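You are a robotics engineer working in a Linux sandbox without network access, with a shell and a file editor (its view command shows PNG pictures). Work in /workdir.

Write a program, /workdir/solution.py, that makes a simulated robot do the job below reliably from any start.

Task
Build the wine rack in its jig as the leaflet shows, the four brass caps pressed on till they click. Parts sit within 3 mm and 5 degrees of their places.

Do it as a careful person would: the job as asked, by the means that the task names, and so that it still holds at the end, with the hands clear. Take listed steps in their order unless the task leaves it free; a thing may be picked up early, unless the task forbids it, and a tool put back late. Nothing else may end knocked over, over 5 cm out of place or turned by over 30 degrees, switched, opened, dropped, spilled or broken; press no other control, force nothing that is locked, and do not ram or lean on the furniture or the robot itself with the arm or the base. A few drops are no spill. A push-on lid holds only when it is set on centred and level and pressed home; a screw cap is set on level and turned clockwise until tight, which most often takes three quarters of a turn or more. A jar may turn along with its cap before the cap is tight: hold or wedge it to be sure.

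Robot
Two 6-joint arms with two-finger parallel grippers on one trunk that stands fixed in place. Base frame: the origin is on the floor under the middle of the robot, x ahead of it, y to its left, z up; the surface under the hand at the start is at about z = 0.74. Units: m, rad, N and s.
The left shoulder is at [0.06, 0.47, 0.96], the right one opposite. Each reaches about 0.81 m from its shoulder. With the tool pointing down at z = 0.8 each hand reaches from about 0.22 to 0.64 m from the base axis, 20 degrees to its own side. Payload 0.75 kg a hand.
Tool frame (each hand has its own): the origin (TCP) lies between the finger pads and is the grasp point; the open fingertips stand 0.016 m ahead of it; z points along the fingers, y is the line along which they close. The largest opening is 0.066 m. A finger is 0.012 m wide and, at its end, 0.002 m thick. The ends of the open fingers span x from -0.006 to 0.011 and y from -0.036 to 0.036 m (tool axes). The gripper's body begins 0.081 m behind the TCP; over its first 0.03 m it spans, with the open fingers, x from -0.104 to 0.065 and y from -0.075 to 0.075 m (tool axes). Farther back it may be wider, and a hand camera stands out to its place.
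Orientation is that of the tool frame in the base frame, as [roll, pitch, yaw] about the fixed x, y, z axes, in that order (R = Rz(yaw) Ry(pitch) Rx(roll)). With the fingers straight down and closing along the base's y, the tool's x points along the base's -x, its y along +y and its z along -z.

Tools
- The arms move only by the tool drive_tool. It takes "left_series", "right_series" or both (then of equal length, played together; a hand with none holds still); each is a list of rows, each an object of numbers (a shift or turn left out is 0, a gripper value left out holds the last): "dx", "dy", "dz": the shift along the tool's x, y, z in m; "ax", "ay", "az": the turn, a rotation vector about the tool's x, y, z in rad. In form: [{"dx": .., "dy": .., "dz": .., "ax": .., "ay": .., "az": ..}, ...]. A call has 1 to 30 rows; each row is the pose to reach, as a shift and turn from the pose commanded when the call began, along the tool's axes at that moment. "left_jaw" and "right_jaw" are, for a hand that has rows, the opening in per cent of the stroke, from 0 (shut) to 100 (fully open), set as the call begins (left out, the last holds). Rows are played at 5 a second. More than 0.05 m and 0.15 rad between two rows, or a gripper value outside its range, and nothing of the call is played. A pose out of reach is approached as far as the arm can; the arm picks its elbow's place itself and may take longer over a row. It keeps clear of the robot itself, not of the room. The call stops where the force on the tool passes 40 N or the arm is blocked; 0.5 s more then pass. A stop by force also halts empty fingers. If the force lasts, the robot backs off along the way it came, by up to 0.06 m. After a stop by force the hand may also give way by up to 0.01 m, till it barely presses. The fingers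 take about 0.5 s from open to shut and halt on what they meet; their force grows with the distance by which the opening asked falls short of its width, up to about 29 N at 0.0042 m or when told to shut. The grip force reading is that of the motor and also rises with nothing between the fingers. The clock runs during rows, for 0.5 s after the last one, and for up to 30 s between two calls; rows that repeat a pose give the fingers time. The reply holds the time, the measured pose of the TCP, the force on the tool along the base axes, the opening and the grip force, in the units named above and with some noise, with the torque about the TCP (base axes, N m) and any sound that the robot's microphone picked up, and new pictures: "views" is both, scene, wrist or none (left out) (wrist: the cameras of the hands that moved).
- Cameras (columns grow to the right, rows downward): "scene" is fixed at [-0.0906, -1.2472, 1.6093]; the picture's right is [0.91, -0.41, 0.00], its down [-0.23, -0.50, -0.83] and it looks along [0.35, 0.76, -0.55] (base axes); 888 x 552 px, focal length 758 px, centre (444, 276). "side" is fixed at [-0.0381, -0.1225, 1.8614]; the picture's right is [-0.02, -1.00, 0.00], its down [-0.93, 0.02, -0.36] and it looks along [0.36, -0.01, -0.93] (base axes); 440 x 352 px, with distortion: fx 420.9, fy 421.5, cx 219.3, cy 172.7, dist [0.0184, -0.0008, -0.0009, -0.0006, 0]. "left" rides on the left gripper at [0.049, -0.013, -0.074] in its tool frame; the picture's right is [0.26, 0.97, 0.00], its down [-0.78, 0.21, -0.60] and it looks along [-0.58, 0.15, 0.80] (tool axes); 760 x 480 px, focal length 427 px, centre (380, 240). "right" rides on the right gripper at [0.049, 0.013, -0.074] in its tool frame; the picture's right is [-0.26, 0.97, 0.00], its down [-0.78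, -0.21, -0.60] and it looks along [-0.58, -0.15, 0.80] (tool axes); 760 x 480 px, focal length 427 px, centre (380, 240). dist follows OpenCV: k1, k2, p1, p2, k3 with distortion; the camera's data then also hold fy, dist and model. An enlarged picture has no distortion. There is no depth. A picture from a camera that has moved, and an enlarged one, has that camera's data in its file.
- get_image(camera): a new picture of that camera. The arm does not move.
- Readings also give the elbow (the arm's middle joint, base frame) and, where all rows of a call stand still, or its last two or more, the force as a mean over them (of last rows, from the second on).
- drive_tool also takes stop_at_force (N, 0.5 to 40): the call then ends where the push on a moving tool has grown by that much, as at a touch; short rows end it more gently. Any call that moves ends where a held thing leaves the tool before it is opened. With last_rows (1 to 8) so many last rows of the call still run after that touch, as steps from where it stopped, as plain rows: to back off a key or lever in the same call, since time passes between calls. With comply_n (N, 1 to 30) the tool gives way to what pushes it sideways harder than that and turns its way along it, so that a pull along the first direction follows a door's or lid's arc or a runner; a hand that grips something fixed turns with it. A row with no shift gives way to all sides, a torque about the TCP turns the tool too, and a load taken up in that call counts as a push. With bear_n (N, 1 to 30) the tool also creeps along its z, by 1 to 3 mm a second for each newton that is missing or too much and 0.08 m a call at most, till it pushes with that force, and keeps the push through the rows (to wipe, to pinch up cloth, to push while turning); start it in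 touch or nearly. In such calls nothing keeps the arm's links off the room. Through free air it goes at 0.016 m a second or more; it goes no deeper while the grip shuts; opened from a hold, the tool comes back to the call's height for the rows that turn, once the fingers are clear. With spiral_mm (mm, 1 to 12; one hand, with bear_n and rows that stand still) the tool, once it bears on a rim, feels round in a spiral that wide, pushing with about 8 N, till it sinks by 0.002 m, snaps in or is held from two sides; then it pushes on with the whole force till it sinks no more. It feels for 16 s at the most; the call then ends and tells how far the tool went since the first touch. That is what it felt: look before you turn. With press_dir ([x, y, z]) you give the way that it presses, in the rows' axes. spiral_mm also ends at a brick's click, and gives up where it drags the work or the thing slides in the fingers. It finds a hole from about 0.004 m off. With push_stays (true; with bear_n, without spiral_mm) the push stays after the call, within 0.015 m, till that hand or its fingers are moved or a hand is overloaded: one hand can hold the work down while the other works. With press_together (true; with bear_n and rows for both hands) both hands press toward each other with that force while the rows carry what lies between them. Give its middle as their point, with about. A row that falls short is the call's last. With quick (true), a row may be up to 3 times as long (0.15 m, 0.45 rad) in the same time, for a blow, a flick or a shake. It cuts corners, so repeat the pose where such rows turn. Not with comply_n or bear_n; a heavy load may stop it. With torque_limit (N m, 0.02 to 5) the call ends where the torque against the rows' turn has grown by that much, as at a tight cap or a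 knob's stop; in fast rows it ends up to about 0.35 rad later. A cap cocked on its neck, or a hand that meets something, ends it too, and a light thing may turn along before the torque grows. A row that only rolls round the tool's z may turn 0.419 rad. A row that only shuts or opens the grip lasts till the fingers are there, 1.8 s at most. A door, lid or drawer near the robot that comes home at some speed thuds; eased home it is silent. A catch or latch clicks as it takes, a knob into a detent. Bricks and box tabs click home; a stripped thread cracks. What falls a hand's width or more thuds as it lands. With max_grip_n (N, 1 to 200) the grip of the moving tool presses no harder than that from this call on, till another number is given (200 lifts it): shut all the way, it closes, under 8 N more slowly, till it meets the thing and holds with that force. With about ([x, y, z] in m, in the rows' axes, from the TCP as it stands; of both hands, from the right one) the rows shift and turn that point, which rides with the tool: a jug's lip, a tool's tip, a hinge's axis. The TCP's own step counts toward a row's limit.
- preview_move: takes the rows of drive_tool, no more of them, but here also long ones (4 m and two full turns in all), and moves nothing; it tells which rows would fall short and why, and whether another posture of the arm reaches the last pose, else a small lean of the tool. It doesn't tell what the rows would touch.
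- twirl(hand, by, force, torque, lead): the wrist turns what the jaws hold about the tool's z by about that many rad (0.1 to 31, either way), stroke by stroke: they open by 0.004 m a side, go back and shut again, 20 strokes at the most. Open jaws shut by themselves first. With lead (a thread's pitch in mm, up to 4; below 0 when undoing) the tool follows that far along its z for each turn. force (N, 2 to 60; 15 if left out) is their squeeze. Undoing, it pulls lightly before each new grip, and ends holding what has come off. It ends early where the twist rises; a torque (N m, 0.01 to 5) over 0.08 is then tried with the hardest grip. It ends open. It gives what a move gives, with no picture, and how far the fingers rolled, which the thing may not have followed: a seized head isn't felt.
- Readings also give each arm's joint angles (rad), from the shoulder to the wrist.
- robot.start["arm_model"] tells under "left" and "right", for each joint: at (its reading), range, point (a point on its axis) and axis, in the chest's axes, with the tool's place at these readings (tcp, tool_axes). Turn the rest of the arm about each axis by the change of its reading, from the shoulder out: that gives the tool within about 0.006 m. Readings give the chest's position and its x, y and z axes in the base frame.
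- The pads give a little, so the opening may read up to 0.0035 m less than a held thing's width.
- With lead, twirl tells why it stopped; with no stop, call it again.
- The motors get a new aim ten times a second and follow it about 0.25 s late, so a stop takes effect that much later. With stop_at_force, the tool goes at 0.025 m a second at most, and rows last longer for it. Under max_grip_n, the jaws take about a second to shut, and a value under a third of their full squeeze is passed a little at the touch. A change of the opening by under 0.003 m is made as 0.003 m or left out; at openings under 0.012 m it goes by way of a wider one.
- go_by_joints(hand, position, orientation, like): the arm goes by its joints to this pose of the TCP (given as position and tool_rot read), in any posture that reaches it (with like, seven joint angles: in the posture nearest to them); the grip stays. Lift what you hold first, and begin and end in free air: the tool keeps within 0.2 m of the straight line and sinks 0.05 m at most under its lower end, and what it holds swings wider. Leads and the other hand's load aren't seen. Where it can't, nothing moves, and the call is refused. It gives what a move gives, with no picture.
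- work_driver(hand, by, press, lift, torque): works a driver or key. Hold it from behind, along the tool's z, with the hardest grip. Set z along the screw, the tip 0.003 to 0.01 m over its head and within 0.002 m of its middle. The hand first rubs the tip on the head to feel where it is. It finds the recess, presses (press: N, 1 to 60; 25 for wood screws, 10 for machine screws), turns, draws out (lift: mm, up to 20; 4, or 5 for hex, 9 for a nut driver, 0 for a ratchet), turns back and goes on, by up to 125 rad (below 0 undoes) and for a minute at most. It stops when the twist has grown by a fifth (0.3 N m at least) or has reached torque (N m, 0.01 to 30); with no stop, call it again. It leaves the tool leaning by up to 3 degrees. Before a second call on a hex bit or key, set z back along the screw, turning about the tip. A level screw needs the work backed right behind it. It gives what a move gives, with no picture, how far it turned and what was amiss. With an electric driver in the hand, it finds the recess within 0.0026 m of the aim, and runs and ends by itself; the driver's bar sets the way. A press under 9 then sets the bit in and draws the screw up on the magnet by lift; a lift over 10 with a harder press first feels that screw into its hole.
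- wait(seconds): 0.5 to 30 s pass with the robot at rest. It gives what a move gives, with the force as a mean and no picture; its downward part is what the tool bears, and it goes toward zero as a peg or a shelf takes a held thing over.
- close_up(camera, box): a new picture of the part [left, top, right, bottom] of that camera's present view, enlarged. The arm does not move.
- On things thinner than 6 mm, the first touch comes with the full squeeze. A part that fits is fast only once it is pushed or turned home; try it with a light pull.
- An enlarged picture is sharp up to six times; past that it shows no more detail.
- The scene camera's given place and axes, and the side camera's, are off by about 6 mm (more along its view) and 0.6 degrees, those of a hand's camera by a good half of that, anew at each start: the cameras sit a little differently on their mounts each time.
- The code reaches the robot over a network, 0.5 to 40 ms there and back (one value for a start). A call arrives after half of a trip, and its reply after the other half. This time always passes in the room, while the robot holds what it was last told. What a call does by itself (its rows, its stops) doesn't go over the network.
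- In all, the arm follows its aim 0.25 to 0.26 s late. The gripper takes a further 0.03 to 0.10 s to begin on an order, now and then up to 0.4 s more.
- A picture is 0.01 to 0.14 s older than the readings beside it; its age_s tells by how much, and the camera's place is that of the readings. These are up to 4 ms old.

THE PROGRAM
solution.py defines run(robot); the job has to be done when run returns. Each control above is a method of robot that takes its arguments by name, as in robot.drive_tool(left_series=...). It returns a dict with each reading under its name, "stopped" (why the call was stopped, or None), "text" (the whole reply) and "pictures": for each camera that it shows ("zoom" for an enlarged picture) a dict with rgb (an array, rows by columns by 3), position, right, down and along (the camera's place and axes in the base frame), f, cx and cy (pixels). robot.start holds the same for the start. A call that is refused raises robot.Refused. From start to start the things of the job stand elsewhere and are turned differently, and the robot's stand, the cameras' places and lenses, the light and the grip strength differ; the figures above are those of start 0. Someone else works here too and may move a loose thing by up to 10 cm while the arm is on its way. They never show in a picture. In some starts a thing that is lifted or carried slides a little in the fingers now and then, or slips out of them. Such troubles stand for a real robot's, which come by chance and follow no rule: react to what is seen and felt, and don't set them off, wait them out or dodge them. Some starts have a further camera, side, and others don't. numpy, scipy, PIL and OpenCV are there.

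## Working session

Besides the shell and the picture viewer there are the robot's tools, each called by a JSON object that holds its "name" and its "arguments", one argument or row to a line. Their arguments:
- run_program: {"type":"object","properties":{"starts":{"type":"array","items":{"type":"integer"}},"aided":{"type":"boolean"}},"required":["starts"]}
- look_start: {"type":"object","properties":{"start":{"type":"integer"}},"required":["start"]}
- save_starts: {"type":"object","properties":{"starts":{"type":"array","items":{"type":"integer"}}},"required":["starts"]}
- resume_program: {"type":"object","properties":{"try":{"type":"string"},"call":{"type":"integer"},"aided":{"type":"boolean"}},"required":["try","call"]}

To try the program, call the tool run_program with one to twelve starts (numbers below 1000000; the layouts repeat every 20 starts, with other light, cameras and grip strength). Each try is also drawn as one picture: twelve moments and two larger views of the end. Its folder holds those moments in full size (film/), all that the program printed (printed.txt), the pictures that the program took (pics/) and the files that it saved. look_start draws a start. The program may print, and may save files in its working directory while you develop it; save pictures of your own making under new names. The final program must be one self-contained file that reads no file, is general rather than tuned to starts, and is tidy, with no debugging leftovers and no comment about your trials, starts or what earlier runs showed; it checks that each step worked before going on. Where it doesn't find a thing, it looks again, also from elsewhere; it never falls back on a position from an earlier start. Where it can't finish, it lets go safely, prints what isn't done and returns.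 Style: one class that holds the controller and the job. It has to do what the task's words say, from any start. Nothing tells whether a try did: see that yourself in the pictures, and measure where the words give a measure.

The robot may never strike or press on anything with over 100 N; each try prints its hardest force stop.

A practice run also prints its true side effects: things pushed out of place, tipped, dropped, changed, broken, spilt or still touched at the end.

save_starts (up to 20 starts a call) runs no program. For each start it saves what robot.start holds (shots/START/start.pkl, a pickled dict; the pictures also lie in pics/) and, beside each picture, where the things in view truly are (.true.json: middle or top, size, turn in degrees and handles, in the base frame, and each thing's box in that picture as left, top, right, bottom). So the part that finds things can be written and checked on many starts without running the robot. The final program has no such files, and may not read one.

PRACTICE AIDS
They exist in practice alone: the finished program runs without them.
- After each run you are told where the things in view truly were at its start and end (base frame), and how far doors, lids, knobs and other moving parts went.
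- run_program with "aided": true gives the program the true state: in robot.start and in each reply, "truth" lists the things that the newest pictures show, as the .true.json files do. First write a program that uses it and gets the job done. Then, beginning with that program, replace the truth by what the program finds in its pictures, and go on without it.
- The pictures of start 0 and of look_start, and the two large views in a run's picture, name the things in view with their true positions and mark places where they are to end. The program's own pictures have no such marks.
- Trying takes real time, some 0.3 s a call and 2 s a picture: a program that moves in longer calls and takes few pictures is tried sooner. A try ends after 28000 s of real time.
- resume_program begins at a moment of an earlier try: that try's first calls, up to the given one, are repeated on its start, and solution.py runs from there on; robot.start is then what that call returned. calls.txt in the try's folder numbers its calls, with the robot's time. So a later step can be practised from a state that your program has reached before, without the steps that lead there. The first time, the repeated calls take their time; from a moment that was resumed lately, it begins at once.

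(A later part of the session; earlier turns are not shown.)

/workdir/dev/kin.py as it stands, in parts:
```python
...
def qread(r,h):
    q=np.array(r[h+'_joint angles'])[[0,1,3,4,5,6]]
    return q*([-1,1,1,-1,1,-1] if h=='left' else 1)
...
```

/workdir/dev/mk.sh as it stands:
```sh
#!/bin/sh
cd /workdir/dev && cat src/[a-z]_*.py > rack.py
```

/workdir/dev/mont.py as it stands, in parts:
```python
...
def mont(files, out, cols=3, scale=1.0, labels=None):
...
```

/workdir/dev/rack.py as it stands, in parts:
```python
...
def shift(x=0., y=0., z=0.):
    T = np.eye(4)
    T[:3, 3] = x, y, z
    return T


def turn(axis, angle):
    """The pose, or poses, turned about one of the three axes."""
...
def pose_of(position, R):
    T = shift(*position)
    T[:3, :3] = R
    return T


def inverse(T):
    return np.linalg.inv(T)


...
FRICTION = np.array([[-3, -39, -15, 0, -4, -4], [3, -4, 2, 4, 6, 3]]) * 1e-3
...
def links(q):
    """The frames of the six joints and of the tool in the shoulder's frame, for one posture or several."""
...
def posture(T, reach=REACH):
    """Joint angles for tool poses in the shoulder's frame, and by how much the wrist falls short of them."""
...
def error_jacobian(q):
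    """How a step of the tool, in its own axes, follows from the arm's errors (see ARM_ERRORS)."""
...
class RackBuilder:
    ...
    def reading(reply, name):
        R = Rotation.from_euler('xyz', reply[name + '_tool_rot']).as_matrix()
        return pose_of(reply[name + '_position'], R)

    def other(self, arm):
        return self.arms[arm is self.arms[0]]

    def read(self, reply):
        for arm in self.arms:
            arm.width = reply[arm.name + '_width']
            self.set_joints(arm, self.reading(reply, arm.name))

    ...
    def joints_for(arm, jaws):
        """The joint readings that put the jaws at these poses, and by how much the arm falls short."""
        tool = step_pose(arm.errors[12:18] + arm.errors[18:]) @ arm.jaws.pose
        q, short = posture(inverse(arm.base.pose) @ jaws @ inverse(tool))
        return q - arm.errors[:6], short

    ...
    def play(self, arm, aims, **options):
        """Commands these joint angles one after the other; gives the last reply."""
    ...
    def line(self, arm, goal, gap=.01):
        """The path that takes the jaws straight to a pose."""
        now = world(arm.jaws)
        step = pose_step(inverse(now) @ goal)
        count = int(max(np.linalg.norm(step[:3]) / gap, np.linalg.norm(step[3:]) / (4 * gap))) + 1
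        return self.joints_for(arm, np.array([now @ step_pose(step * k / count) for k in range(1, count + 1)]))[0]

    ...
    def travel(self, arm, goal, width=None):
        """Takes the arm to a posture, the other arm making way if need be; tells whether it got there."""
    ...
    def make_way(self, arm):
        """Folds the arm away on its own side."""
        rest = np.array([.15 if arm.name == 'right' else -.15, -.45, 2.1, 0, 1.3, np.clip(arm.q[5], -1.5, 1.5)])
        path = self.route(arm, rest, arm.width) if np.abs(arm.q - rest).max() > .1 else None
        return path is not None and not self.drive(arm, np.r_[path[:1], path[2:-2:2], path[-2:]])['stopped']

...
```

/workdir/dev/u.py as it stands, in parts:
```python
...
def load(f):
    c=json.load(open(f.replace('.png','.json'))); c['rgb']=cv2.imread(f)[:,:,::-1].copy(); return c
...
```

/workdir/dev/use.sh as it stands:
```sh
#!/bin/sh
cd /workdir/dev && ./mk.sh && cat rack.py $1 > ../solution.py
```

{"name": "run_program", "arguments": {
  "starts": [0]
}}

```text
start 0: the program ran to its end; ended at 233 s after 215 calls; force stops 0; side effects: none; picture: runs/008_start0/film.png
truly, at the start (base frame, m): oak rail middle [0.27, 0.169, 0.749], turned -92.0 degrees; oak rail middle [0.338, -0.46, 0.749], turned -91.0 degrees; oak cross bar middle [0.435, -0.45, 0.749], turned -92.0 degrees; oak cross bar middle [0.394, 0.183, 0.749], turned -93.0 degrees; dark cross bar middle [0.487, 0.136, 0.749], turned -91.0 degrees; dark key bar middle [0.6, -0.488, 0.749], turned 95.0 degrees; oak rail middle [0.33, 0.168, 0.749], turned -98.0 degrees; oak rail middle [0.273, -0.402, 0.749], turned -86.0 degrees; oak cross bar middle [0.388, -0.428, 0.749], turned -90.0 degrees; oak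 cross bar middle [0.442, 0.164, 0.749], turned -91.0 degrees; dark cross bar middle [0.494, -0.43, 0.749], turned -84.0 degrees; dark key bar middle [0.536, 0.136, 0.749], turned -92.0 degrees; oak post middle [0.598, 0.04, 0.819], turned 90.0 degrees; oak post middle [0.598, -0.01, 0.819], turned 90.0 degrees; oak post middle [0.598, -0.06, 0.819], turned 90.0 degrees; oak post middle [0.598, -0.11, 0.819], turned 90.0 degrees
truly, at the end (base frame, m): oak rail middle [0.27, 0.169, 0.749], turned -92.0 degrees; oak rail middle [0.338, -0.46, 0.749], turned -91.0 degrees; oak cross bar middle [0.435, -0.45, 0.749], turned -92.0 degrees; oak cross bar middle [0.394, 0.183, 0.749], turned -93.0 degrees; dark cross bar middle [0.487, 0.136, 0.749], turned -91.0 degrees; dark key bar middle [0.6, -0.488, 0.749], turned 95.0 degrees; oak rail middle [0.33, 0.168, 0.749], turned -98.0 degrees; oak rail middle [0.273, -0.402, 0.749], turned -86.0 degrees; oak cross bar middle [0.388, -0.428, 0.749], turned -90.0 degrees; oak cross bar middle [0.442, 0.164, 0.749], turned -91.0 degrees; dark cross bar middle [0.494, -0.43, 0.749], turned -84.0 degrees; dark key bar middle [0.536, 0.136, 0.749], turned -92.0 degrees; oak post middle [0.598, 0.04, 0.819], turned 90.0 degrees; oak post middle [0.598, -0.01, 0.819], turned 90.0 degrees; oak post middle [0.598, -0.06, 0.819], turned 90.0 degrees; oak post middle [0.598, -0.11, 0.819], turned 90.0 degrees
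```

```bash
cd /workdir/dev; cat > plot.py <<'EOF'
import cv2,numpy as np
def plot(series,w=330,h=240,title='',xs=None):
    im=np.full((h,w,3),255,np.uint8); cols=[(0,0,0),(0,0,220),(220,0,0),(0,150,0),(0,160,220)]
    lo=min(np.min(s) for s in series); hi=max(np.max(s) for s in series); 
    st=10**np.floor(np.log10((hi-lo)/2+1e-9)); st*=5 if (hi-lo)/st>12 else 1
    Y=lambda v:(h-8-(np.asarray(v)-lo)/(hi-lo+1e-9)*(h-26)).astype(int)
    for g in np.arange(np.ceil(lo/st),hi/st+1e-6)*st: cv2.line(im,(0,int(Y(g))),(w,int(Y(g))),(225,)*3); cv2.putText(im,'%g'%round(g,4),(0,int(Y(g))),0,.33,(90,)*3)
    for s,c in zip(series,cols):
        p=np.c_[(20+np.arange(len(s))/max(len(s)-1,1)*(w-25)).astype(int),Y(s)]; cv2.polylines(im,[p.astype(np.int32)],False,c,1,cv2.LINE_AA)
    cv2.putText(im,title,(30,12),0,.45,(0,0,0)); return im
EOF
cat > t2.py <<'EOF'
import pickle,numpy as np; from plot import *; from mont import mont
np.set_printoptions(precision=1,suppress=True,linewidth=200)
L=pickle.load(open('../runs/008_start0/id.pkl','rb')); ims=[]
for h in ('right','left'):
    A=[l for l in L if l[0]==h and l[1]=='A']; aim=np.array([l[2][-1] for l in A]); q=np.array([l[3] for l in A]); r=np.array([l[4] for l in A])
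    ims+=[plot([(aim[:,j]-q[0,j])*1e3,(q[:,j]-q[0,j])*1e3,(r[:,j]-q[0,j])*1e3],450,280,f'{h} {j}') for j in range(6)]
    H=[l for l in L if l[0]==h]
    for a,b in zip(H,H[1:]):
        if b[1]!='A' and h=='right': print(b[1][1:],(b[3]-a[3])*1e3*b[1][3],round(b[5]-a[5],2))
mont(ims,'m1.png',3)
EOF
python t2.py
```

```text
(1, 0, 1) [-0.7 -0.8  8.3  1.6  5.3 -0. ] 1.1
(1, 0, 1) [ 1.8 -0.7  3.2  0.2  2.6  1.5] 1.2
(1, 0, -1) [ 0.8  0.2 -0.3 -0.2  0.1  0.8] 1.1
(1, 0, -1) [ 0.4 -0.3  2.2 -3.8 -5.   2. ] 1.1
(1, 0.004, 1) [ 0.5 -0.2  0.8 -0.2  6.7  0.6] 1.2
(1, 0.004, 1) [-0.   0.6  1.2  3.4 -3.   0.1] 1.1
(1, 0.004, -1) [ 2.2  0.3 -1.1  1.5  6.3  3.4] 1.1
(1, 0.004, -1) [ 1.4 -0.7  1.6  0.6 -4.   0.9] 1.2
(1, 0.008, 1) [2.5 0.7 4.2 3.3 3.1 2.5] 1.1
(1, 0.008, 1) [ 2.6 -0.8  3.9  3.4  0.8  2.6] 1.1
(1, 0.008, -1) [ 5.3  0.3  4.  -4.2 -0.3  3.9] 1.1
(1, 0.008, -1) [ 3.1 -0.7  1.5  1.6 -4.8  6. ] 1.2
(2, 0, 1) [ 0.1 -1.4  8.9  0.1  2.9  0.6] 1.3
(2, 0, 1) [ 0.3  0.   4.8  2.4  5.2 -0. ] 1.3
(2, 0, -1) [ 0.1 -1.4  3.   2.8 -1.   0.6] 1.4
(2, 0, -1) [ 0.4  1.  -0.9  1.4  2.4 -0.2] 1.3
(2, 0.004, 1) [2.6 3.8 3.4 2.9 5.9 2.8] 1.3
(2, 0.004, 1) [ 4.1  6.2 -1.9 -0.5  9.   4.3] 1.4
(2, 0.004, -1) [ 2.1  1.3  5.  -2.3 -0.8  3.7] 1.3
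(2, 0.004, -1) [-1.9  0.   6.4 -0.6 -1.3 -3. ] 1.3
(2, 0.008, 1) [ 4.1  8.3 -2.2  4.  11.4  2.3] 1.3
(2, 0.008, 1) [7.  8.3 3.9 2.1 3.5 5.5] 1.4
(2, 0.008, -1) [-4.4  5.   0.1  0.9  8.6 -1.6] 1.3
(2, 0.008, -1) [ 0.5  3.5  1.8 -2.6  3.2  1.6] 1.3
(5, 0, 1) [ 1.9  1.6  6.2 -0.9 -5.1  1.6] 2.0
(5, 0, 1) [3.2 2.2 2.9 3.  1.6 2.6] 1.9
(5, 0, -1) [ 0.1  0.4 -0.7 -0.2  0.1  1.2] 1.9
(5, 0, -1) [-1.7  1.3  1.2  1.5  4.  -0.3] 2.0
(5, 0.004, 1) [ 4.7  3.8  6.8  2.7 -0.8  0.8] 1.9
(5, 0.004, 1) [ 1.1  5.2  5.   3.  -0.2 -0.8] 2.1
(5, 0.004, -1) [ 2.9  1.3 -0.6  0.2  3.2  3.9] 2.0
(5, 0.004, -1) [1.9 0.7 4.  3.4 3.  4.2] 1.9
(5, 0.008, 1) [ 2.1  9.9 11.7  3.9 -2.2 -0.9] 1.9
(5, 0.008, 1) [ 5.9  4.7 12.8 -3.1  6.6  0.1] 2.0
(5, 0.008, -1) [-5.1  2.8  8.   4.4 -1.1 -7.6] 1.9
(5, 0.008, -1) [-2.1  0.7  6.3  0.3  4.4 -0.3] 1.9
```

View /workdir/dev/m1.png

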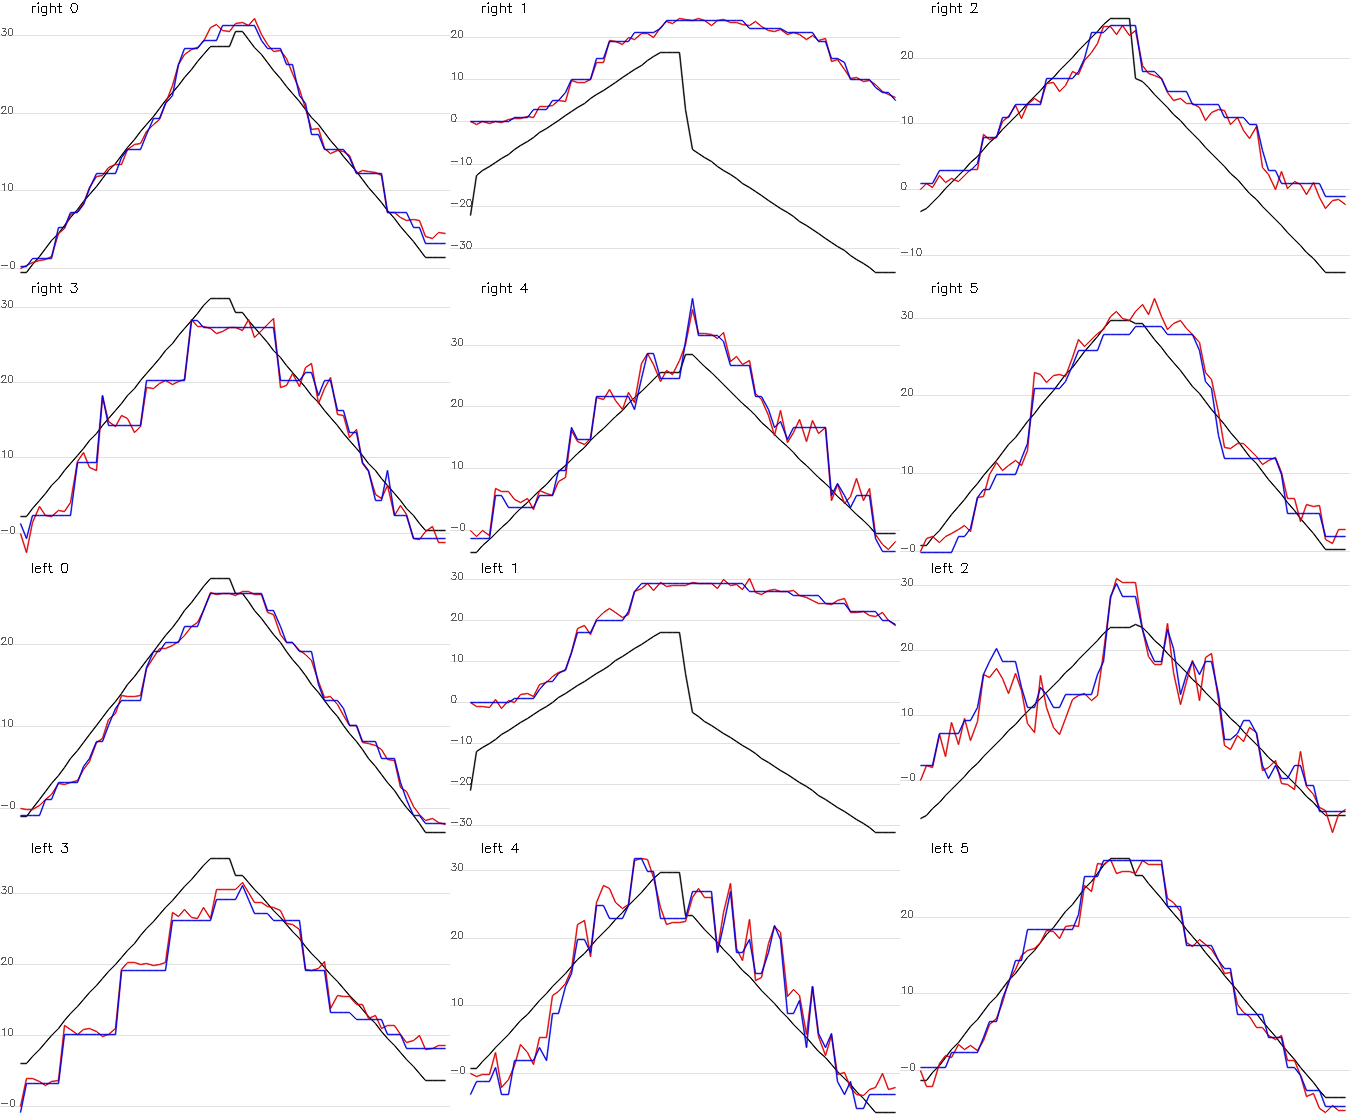

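```bash
cd /workdir/dev; head -c 900 ../runs/008_start0/calls.txt; cat > t3.py <<'EOF'
import pickle,numpy as np; from plot import *; from mont import mont
from rack import *; import kin
np.set_printoptions(precision=2,suppress=True,linewidth=200)
L=pickle.load(open('../runs/005_start0/log.pkl','rb')); ims=[]
print(L[5][3]['text'])
for h in ('right','left'):
    E=[];TAU=[]
    for _,cur,R0,r in [l for l in L if l[0]==h]:
        sh=shift(*kin.SH[h]); q=posture(inverse(sh)@RackBuilder.reading(r,h),.6057)[0]; qc=posture(inverse(sh)@pose_of(cur,R0),.6057)[0]
        J=np.kron(np.eye(2),links(q)[6][:3,:3])@error_jacobian(q)[:,:6]
        TAU.append(J.T@np.r_[r[h+'_contact_force'],r[h+'_wrist_torque']]); E.append(qc-kin.qread(r,h))
    E=np.array(E); TAU=np.array(TAU)
    for j in range(6):
        k,b=np.polyfit(E[:,j],TAU[:,j],1); print(h,j,round(k,1),round(b,3),np.corrcoef(E[:,j],TAU[:,j])[0,1].round(2),TAU[:,j].std().round(3))
        ims.append(plot([E[:,j]*1e3,(TAU[:,j]-b)/k*1e3],450,260,f'{h} {j}'))
mont(ims,'m1.png',3)
EOF
python t3.py
```

```text
1 0.8 s go_by_joints
2 4.8 s drive_tool
3 5.5 s go_by_joints
4 9.2 s drive_tool
5 10.6 s drive_tool
6 11.3 s drive_tool
7 12.0 s drive_tool
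8 12.8 s drive_tool
9 13.5 s drive_tool
10 14.2 s drive_tool
11 14.9 s drive_tool
12 15.7 s drive_tool
13 16.4 s drive_tool
14 17.1 s drive_tool
15 17.9 s drive_tool
16 18.7 s drive_tool
17 19.4 s drive_tool
18 20.1 s drive_tool
19 20.9 s drive_tool
20 21.6 s drive_tool
21 22.3 s drive_tool
22 23.0 s drive_tool
23 23.8 s drive_tool
24 24.5 s drive_tool
25 25.3 s drive_tool
26 26.0 s drive_tool
27 26.8 s drive_tool
28 27.5 s drive_tool
29 28.2 s drive_tool
30 28.9 s drive_tool
31 29.7 s drive_tool
32 30.6 s drive_tool
33 31.3 s drive_tool
34 32.0 s drive_tool
35 32.8 s drive_tool
36 33.9 s drive_tool
37 35.0 s drive_tool
38 36.2 s drive_tool
39 37.5 s drive_tool
40 38.2 s drive_tool
41 39.0 s drive_tool
42 39.7 s drive_tool
43 40.4 s drive_tool
44 41.time: 8.3
left_position: [0.3364, 0.1101, 0.9766]
left_tool_rot: [3.131, -0.009, -3.141]
left_contact_force: [-1.9, 1.6, -1.2]
left_wrist_torque: [-0.17, -0.08, -0.02]
left_width: 0.0661
left_grip_force: 0.0
left_joint angles: [0.916, 0.354, 0.0, 1.367, 0.0, 1.435, 0.915]
left_elbow: [0.1569, 0.3431, 1.2209]
right_position: [0.4452, -0.2027, 0.8657]
right_tool_rot: [3.114, 0.283, -1.578]
right_contact_force: [-5.6, -3.1, -4.5]
right_wrist_torque: [0.16, -0.27, -0.06]
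right_width: 0.0661
right_grip_force: 0.1
right_joint angles: [0.497, 0.445, 0.0, 1.642, 0.319, 0.965, -1.243]
right_elbow: [0.221, -0.383, 1.2049]
right joints allow a turn about the tool's z of: [4.189, -1.745]
chest position: [-0.0001, -0.0001, 0.9599]
chest axes: [[1.0, 0.0, 0.0], [0.0, 1.0, 0.0], [0.0, 0.0, 1.0]]
right 0 -60.2 -0.197 -0.23 0.711
right 1 -40.3 -0.426 -0.3 1.983
right 2 -392.6 -2.898 -0.91 4.062
right 3 78.7 -0.323 0.61 0.297
right 4 301.0 -1.055 0.6 2.15
right 5 -1.7 0.004 -0.11 0.056
left 0 -75.0 0.065 -0.67 0.317
left 1 -31.3 -0.343 -0.28 1.524
left 2 -404.4 -1.315 -0.89 3.336
left 3 -3.0498760549515884e+16 -1.367 -0.18 0.156
left 4 318.9 0.685 0.71 1.775
left 5 -8.3 -0.033 -0.71 0.039
```

View /workdir/dev/m1.png

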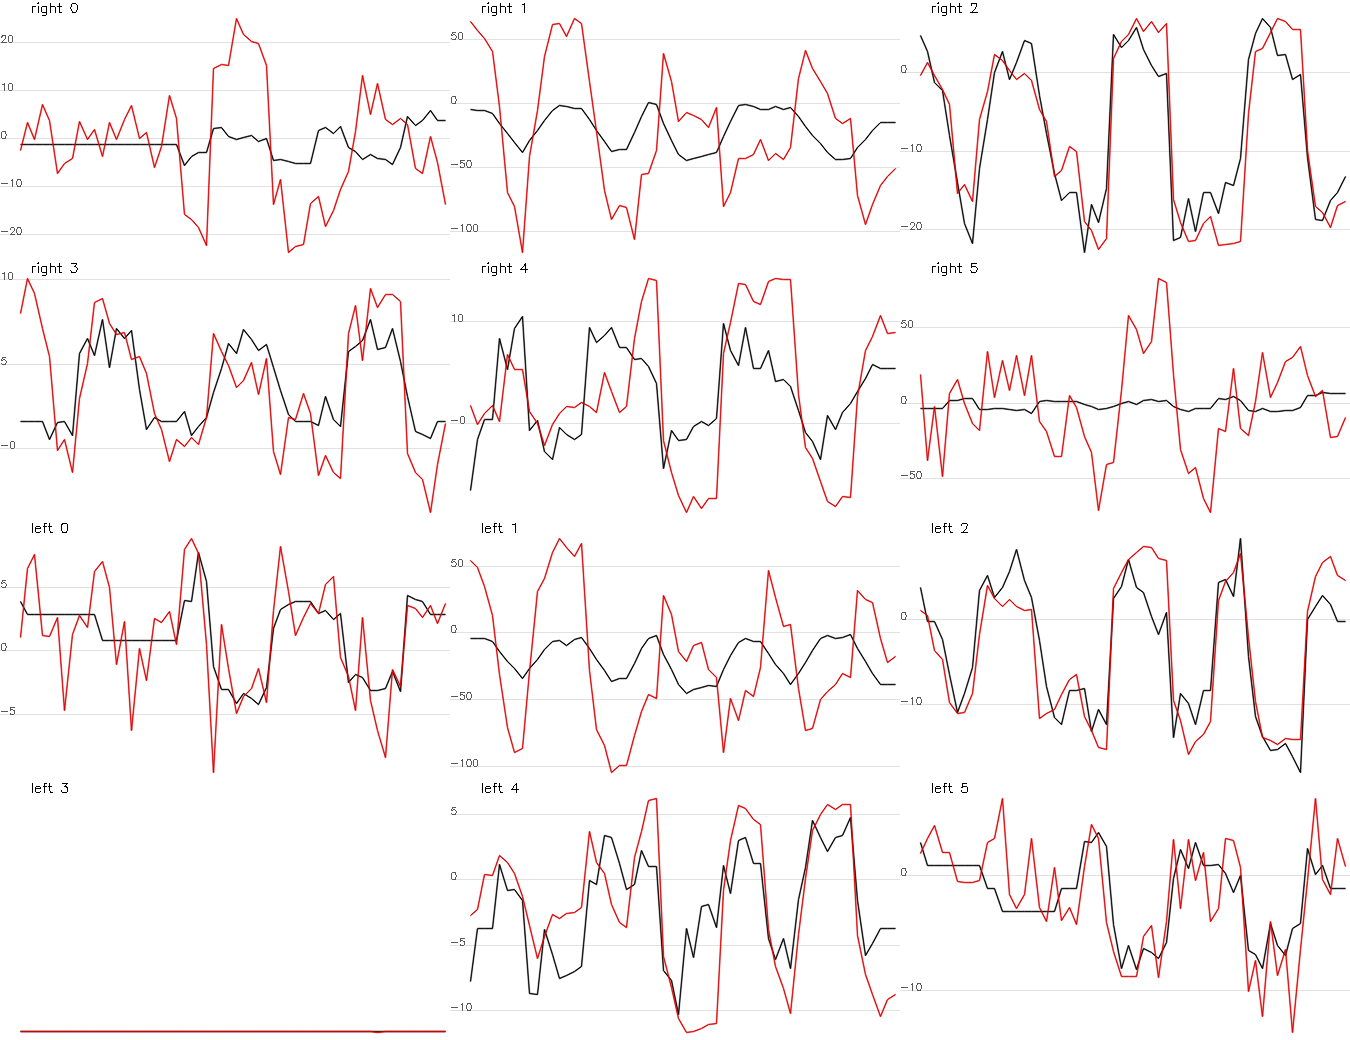

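```bash
cd /workdir/dev; cat > w_id.py <<'EOF'

import pickle, time, sys
sys.path.insert(0,'/workdir/dev'); import kin
class Dev(RackBuilder):
    def run(self):
        log=[]
        def do(arm,aims,tag):
            r=self.play(arm,aims); log.append((arm.name,tag,np.array(aims),arm.q.copy(),kin.qread(r,arm.name),r['time'],r[arm.name+'_contact_force'],r[arm.name+'_wrist_torque']))
        for arm,side in zip(self.arms[:1],(1,)):
            self.make_way(self.other(arm))
            goal=shift(0,side*.1,.2)@turn(2,1)@turn(1,np.pi-.3)
            q,short=self.joints_for(arm,goal); self.travel(arm,q,.03)
            c=FRICTION.mean(0); h=(FRICTION[1]-FRICTION[0])/2
            for j in range(6):
                q0=arm.q.copy(); do(arm,[q0+c]*8,'A')
                for k in range(16): do(arm,[q0+c+np.eye(6)[j]*(np.maximum(h-.004,0)+k*.0015)],'A')
            for k in range(4): do(arm,[arm.aim]*2,'A')
            a0=arm.aim.copy()
            for k in range(12): do(arm,[a0+self.rng.normal(size=6)*1e-4],'A')
            for k in range(16): do(arm,[a0+.03*(k//2%2)]*3,'A')
        pickle.dump(log,open('id.pkl','wb'))
def run(robot): Dev(robot).run()
EOF
./use.sh w_id.py
cat > t2.py <<'EOF'
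import pickle,numpy as np,sys; from plot import *; from mont import mont
A=pickle.load(open(sys.argv[1],'rb')); aim=np.array([l[2][-1] for l in A]); q=np.array([l[3] for l in A]); r=np.array([l[4] for l in A])
mont([plot([(aim[:,j]-q[0,j])*1e3,(q[:,j]-q[0,j])*1e3,(r[:,j]-q[0,j])*1e3],1300,200,f'{j}') for j in range(6)],'m1.png',1)
EOF
```

```text
(no output)
```

{"name": "run_program", "arguments": {
  "starts": [0]
}}

```text
start 0: the program ran to its end; ended at 121 s after 138 calls; force stops 0; side effects: none; picture: runs/009_start0/film.png
truly, at the start (base frame, m): oak rail middle [0.27, 0.169, 0.749], turned -92.0 degrees; oak rail middle [0.338, -0.46, 0.749], turned -91.0 degrees; oak cross bar middle [0.435, -0.45, 0.749], turned -92.0 degrees; oak cross bar middle [0.394, 0.183, 0.749], turned -93.0 degrees; dark cross bar middle [0.487, 0.136, 0.749], turned -91.0 degrees; dark key bar middle [0.6, -0.488, 0.749], turned 95.0 degrees; oak rail middle [0.33, 0.168, 0.749], turned -98.0 degrees; oak rail middle [0.273, -0.402, 0.749], turned -86.0 degrees; oak cross bar middle [0.388, -0.428, 0.749], turned -90.0 degrees; oak cross bar middle [0.442, 0.164, 0.749], turned -91.0 degrees; dark cross bar middle [0.494, -0.43, 0.749], turned -84.0 degrees; dark key bar middle [0.536, 0.136, 0.749], turned -92.0 degrees; oak post middle [0.598, 0.04, 0.819], turned 90.0 degrees; oak post middle [0.598, -0.01, 0.819], turned 90.0 degrees; oak post middle [0.598, -0.06, 0.819], turned 90.0 degrees; oak post middle [0.598, -0.11, 0.819], turned 90.0 degrees
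truly, at the end (base frame, m): oak rail middle [0.27, 0.169, 0.749], turned -92.0 degrees; oak rail middle [0.338, -0.46, 0.749], turned -91.0 degrees; oak cross bar middle [0.435, -0.45, 0.749], turned -92.0 degrees; oak cross bar middle [0.394, 0.183, 0.749], turned -93.0 degrees; dark cross bar middle [0.487, 0.136, 0.749], turned -91.0 degrees; dark key bar middle [0.6, -0.488, 0.749], turned 95.0 degrees; oak rail middle [0.33, 0.168, 0.749], turned -98.0 degrees; oak rail middle [0.273, -0.402, 0.749], turned -86.0 degrees; oak cross bar middle [0.388, -0.428, 0.749], turned -90.0 degrees; oak cross bar middle [0.442, 0.164, 0.749], turned -91.0 degrees; dark cross bar middle [0.494, -0.43, 0.749], turned -84.0 degrees; dark key bar middle [0.536, 0.136, 0.749], turned -92.0 degrees; oak post middle [0.598, 0.04, 0.819], turned 90.0 degrees; oak post middle [0.598, -0.01, 0.819], turned 90.0 degrees; oak post middle [0.598, -0.06, 0.819], turned 90.0 degrees; oak post middle [0.598, -0.11, 0.819], turned 90.0 degrees
```

```bash
cd /workdir/dev; python t2.py ../runs/009_start0/id.pkl
```

```text
(no output)
```

View /workdir/dev/m1.png

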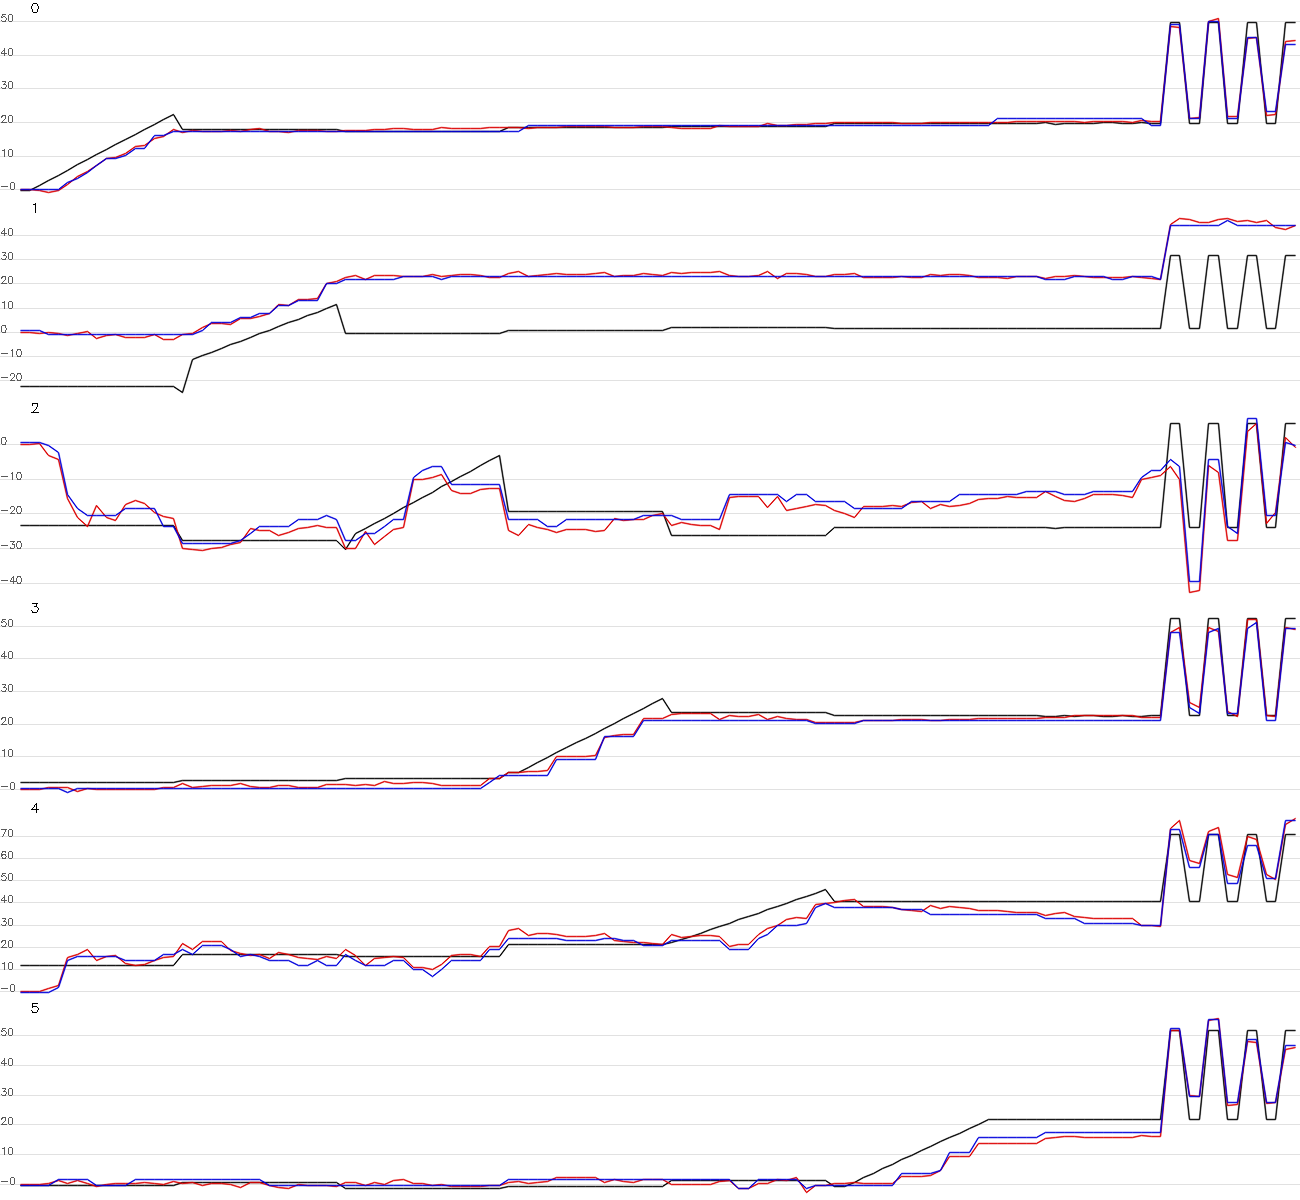

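```bash
cd /workdir/dev; cat > t3.py <<'EOF'
import pickle,numpy as np; from plot import *; from mont import mont
from rack import *
np.set_printoptions(precision=2,suppress=True,linewidth=200)
A=pickle.load(open('../runs/009_start0/id.pkl','rb')); aim=np.array([l[2][-1] for l in A]); q=np.array([l[3] for l in A]); F=np.array([l[6] for l in A]); M=np.array([l[7] for l in A])
print(q[0]); T=[]
for k in range(len(A)):
    fr=links(q[k]); R=fr[6][:3,:3]; J=np.kron(np.eye(2),R)@error_jacobian(q[k])[:,:6]
    T.append(np.r_[J.T@np.r_[F[k],M[k]],J[3:].T@M[k]])
T=np.array(T); E=(aim-q)*1e3
P=(links(q)[6][:,:3,3]-links(aim)[6][:,:3,3])*1e3
ims=[plot([E[:,1],-T[:,1]*7],1300,200,'shoulder e, torque'),plot([E[:,2],-T[:,2]*4],1300,200,'elbow'),plot([E[:,4],-T[:,4]*8,-T[:,10]*40],1300,200,'pitch'),plot(list(P.T),1300,200,'pos err xyz'),plot(list(F.T),1300,200,'F')]
mont(ims,'m1.png',1)
EOF
python t3.py
```

```text
[-0.88  0.73  0.89  0.28  1.63 -1.87]
```

View /workdir/dev/m1.png

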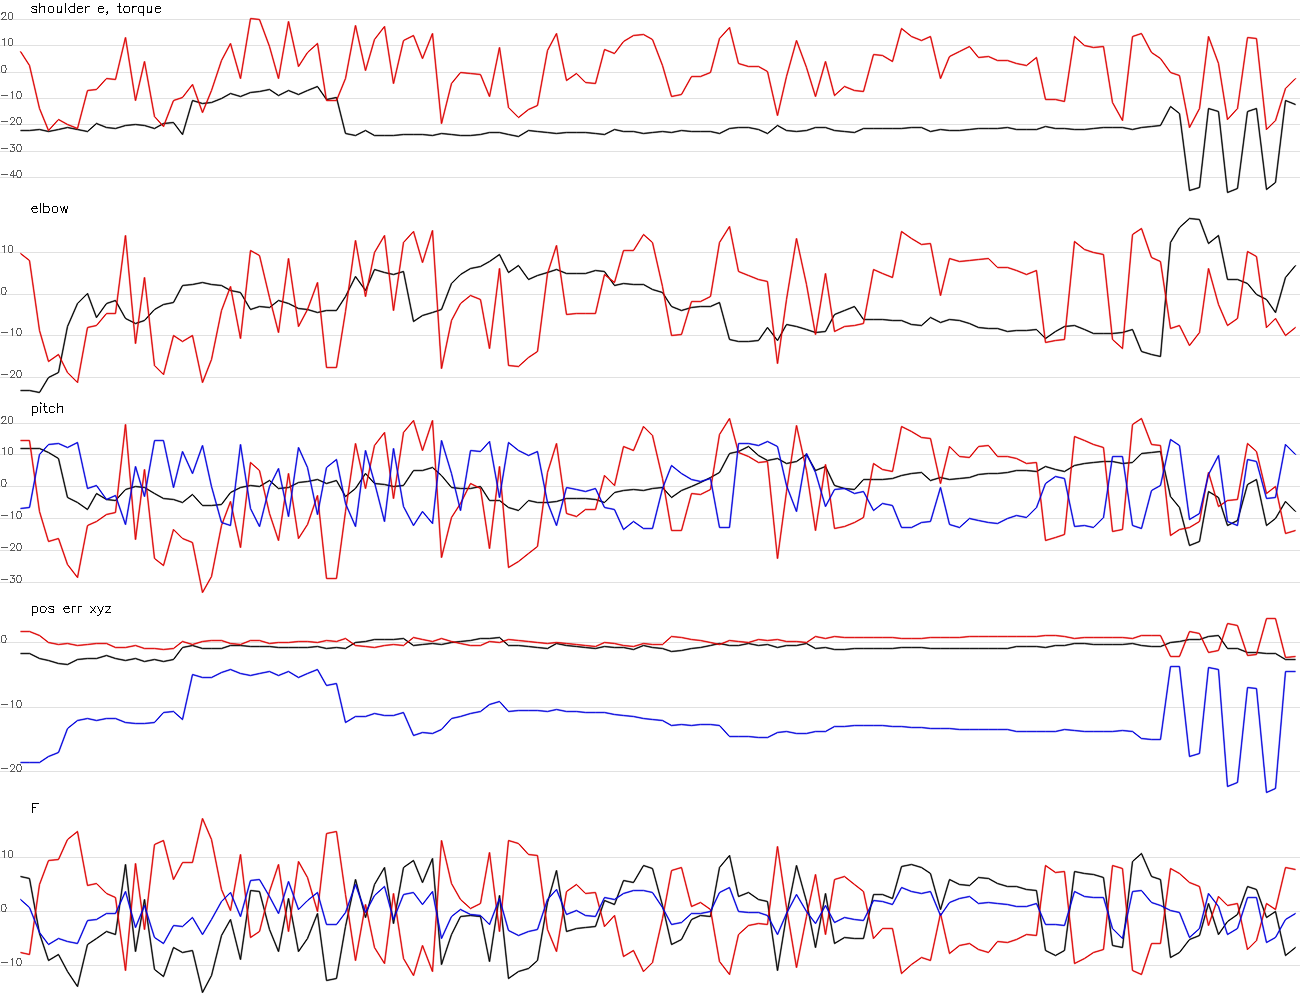

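```bash
cd /workdir/dev; cat > w_id.py <<'EOF'

import pickle, time, sys
sys.path.insert(0,'/workdir/dev'); import kin
class Dev(RackBuilder):
    def run(self):
        log=[]
        def note(arm,aims,r): log.append((arm.name,'A',np.array(aims),arm.q.copy(),kin.qread(r,arm.name),r['time'],r[arm.name+'_contact_force'],r[arm.name+'_wrist_torque']))
        def do(arm,aims,**k): note(arm,aims,self.play(arm,aims,**k))
        def go(arm,aim,like=True):
            T=arm.shoulder@links(aim)[6]; arm.aim=aim; s=aim*([-1,1,1,-1,1,-1] if arm.name=='left' else 1)
            r=self.robot.go_by_joints(hand=arm.name,position=T[:3,3].tolist(),orientation=Rotation.from_matrix(T[:3,:3]).as_euler('xyz').tolist(),**(dict(like=np.insert(s,2,0).tolist()) if like else {}))
            self.read(r); note(arm,[aim],r)
        for arm,side in zip(self.arms[:1],(1,)):
            self.make_way(self.other(arm))
            goal=shift(0,side*.1,.2)@turn(2,1)@turn(1,np.pi-.3)
            q,short=self.joints_for(arm,goal); self.travel(arm,q,.03)
            c=FRICTION.mean(0); h=(FRICTION[1]-FRICTION[0])/2; a0=arm.q+c; n=lambda:self.rng.normal(size=6)*1e-4
            for k in range(15): go(arm,a0+n())
            for k in range(15): go(arm,a0+n(),False)
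            for k in range(15): do(arm,[arm.aim])
            for k in range(15): do(arm,[a0+n()])
            for k in range(15): do(arm,[a0+n()]*5)
            for k in range(30): go(arm,a0+np.maximum(h-.006,0)+k*.001)
            for k in range(30): go(arm,a0+.024-np.maximum(h-.006,0)-k*.001)
            for k in range(12): go(arm,a0+.04*(k//2%2))
        pickle.dump(log,open('id.pkl','wb'))
def run(robot): Dev(robot).run()
EOF
./use.sh w_id.py
cat > t2.py <<'EOF'
import pickle,numpy as np,sys; from plot import *; from mont import mont
A=pickle.load(open(sys.argv[1],'rb')); aim=np.array([l[2][-1] for l in A]); q=np.array([l[3] for l in A]); r=np.array([l[4] for l in A]); F=np.array([l[6] for l in A])
mont([plot([(aim[:,j]-q[0,j])*1e3,(q[:,j]-q[0,j])*1e3,(r[:,j]-q[0,j])*1e3],1300,170,f'{j}') for j in range(5)]+[plot(list(F.T),1300,170,'F')],'m1.png',1); print(np.diff([l[5] for l in A]).round(1)[::7])
EOF
```

```text
(no output)
```

{"name": "run_program", "arguments": {
  "starts": [0]
}}

```text
start 0: the program ran to its end; ended at 127 s after 151 calls; force stops 0; side effects: none; picture: runs/010_start0/film.png
truly, at the start (base frame, m): oak rail middle [0.27, 0.169, 0.749], turned -92.0 degrees; oak rail middle [0.338, -0.46, 0.749], turned -91.0 degrees; oak cross bar middle [0.435, -0.45, 0.749], turned -92.0 degrees; oak cross bar middle [0.394, 0.183, 0.749], turned -93.0 degrees; dark cross bar middle [0.487, 0.136, 0.749], turned -91.0 degrees; dark key bar middle [0.6, -0.488, 0.749], turned 95.0 degrees; oak rail middle [0.33, 0.168, 0.749], turned -98.0 degrees; oak rail middle [0.273, -0.402, 0.749], turned -86.0 degrees; oak cross bar middle [0.388, -0.428, 0.749], turned -90.0 degrees; oak cross bar middle [0.442, 0.164, 0.749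], turned -91.0 degrees; dark cross bar middle [0.494, -0.43, 0.749], turned -84.0 degrees; dark key bar middle [0.536, 0.136, 0.749], turned -92.0 degrees; oak post middle [0.598, 0.04, 0.819], turned 90.0 degrees; oak post middle [0.598, -0.01, 0.819], turned 90.0 degrees; oak post middle [0.598, -0.06, 0.819], turned 90.0 degrees; oak post middle [0.598, -0.11, 0.819], turned 90.0 degrees
truly, at the end (base frame, m): oak rail middle [0.27, 0.169, 0.749], turned -92.0 degrees; oak rail middle [0.338, -0.46, 0.749], turned -91.0 degrees; oak cross bar middle [0.435, -0.45, 0.749], turned -92.0 degrees; oak cross bar middle [0.394, 0.183, 0.749], turned -93.0 degrees; dark cross bar middle [0.487, 0.136, 0.749], turned -91.0 degrees; dark key bar middle [0.6, -0.488, 0.749], turned 95.0 degrees; oak rail middle [0.33, 0.168, 0.749], turned -98.0 degrees; oak rail middle [0.273, -0.402, 0.749], turned -86.0 degrees; oak cross bar middle [0.388, -0.428, 0.749], turned -90.0 degrees; oak cross bar middle [0.442, 0.164, 0.749], turned -91.0 degrees; dark cross bar middle [0.494, -0.43, 0.749], turned -84.0 degrees; dark key bar middle [0.536, 0.136, 0.749], turned -92.0 degrees; oak post middle [0.598, 0.04, 0.819], turned 90.0 degrees; oak post middle [0.598, -0.01, 0.819], turned 90.0 degrees; oak post middle [0.598, -0.06, 0.819], turned 90.0 degrees; oak post middle [0.598, -0.11, 0.819], turned 90.0 degrees
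```

```bash
cd /workdir/dev; python t2.py ../runs/010_start0/id.pkl
```

```text
[0.7 0.7 0.7 0.8 0.7 0.7 0.7 0.8 0.7 1.5 1.5 0.7 0.7 0.7 0.7 0.7 0.7 0.8
 0.7 0.8 0.8]
```

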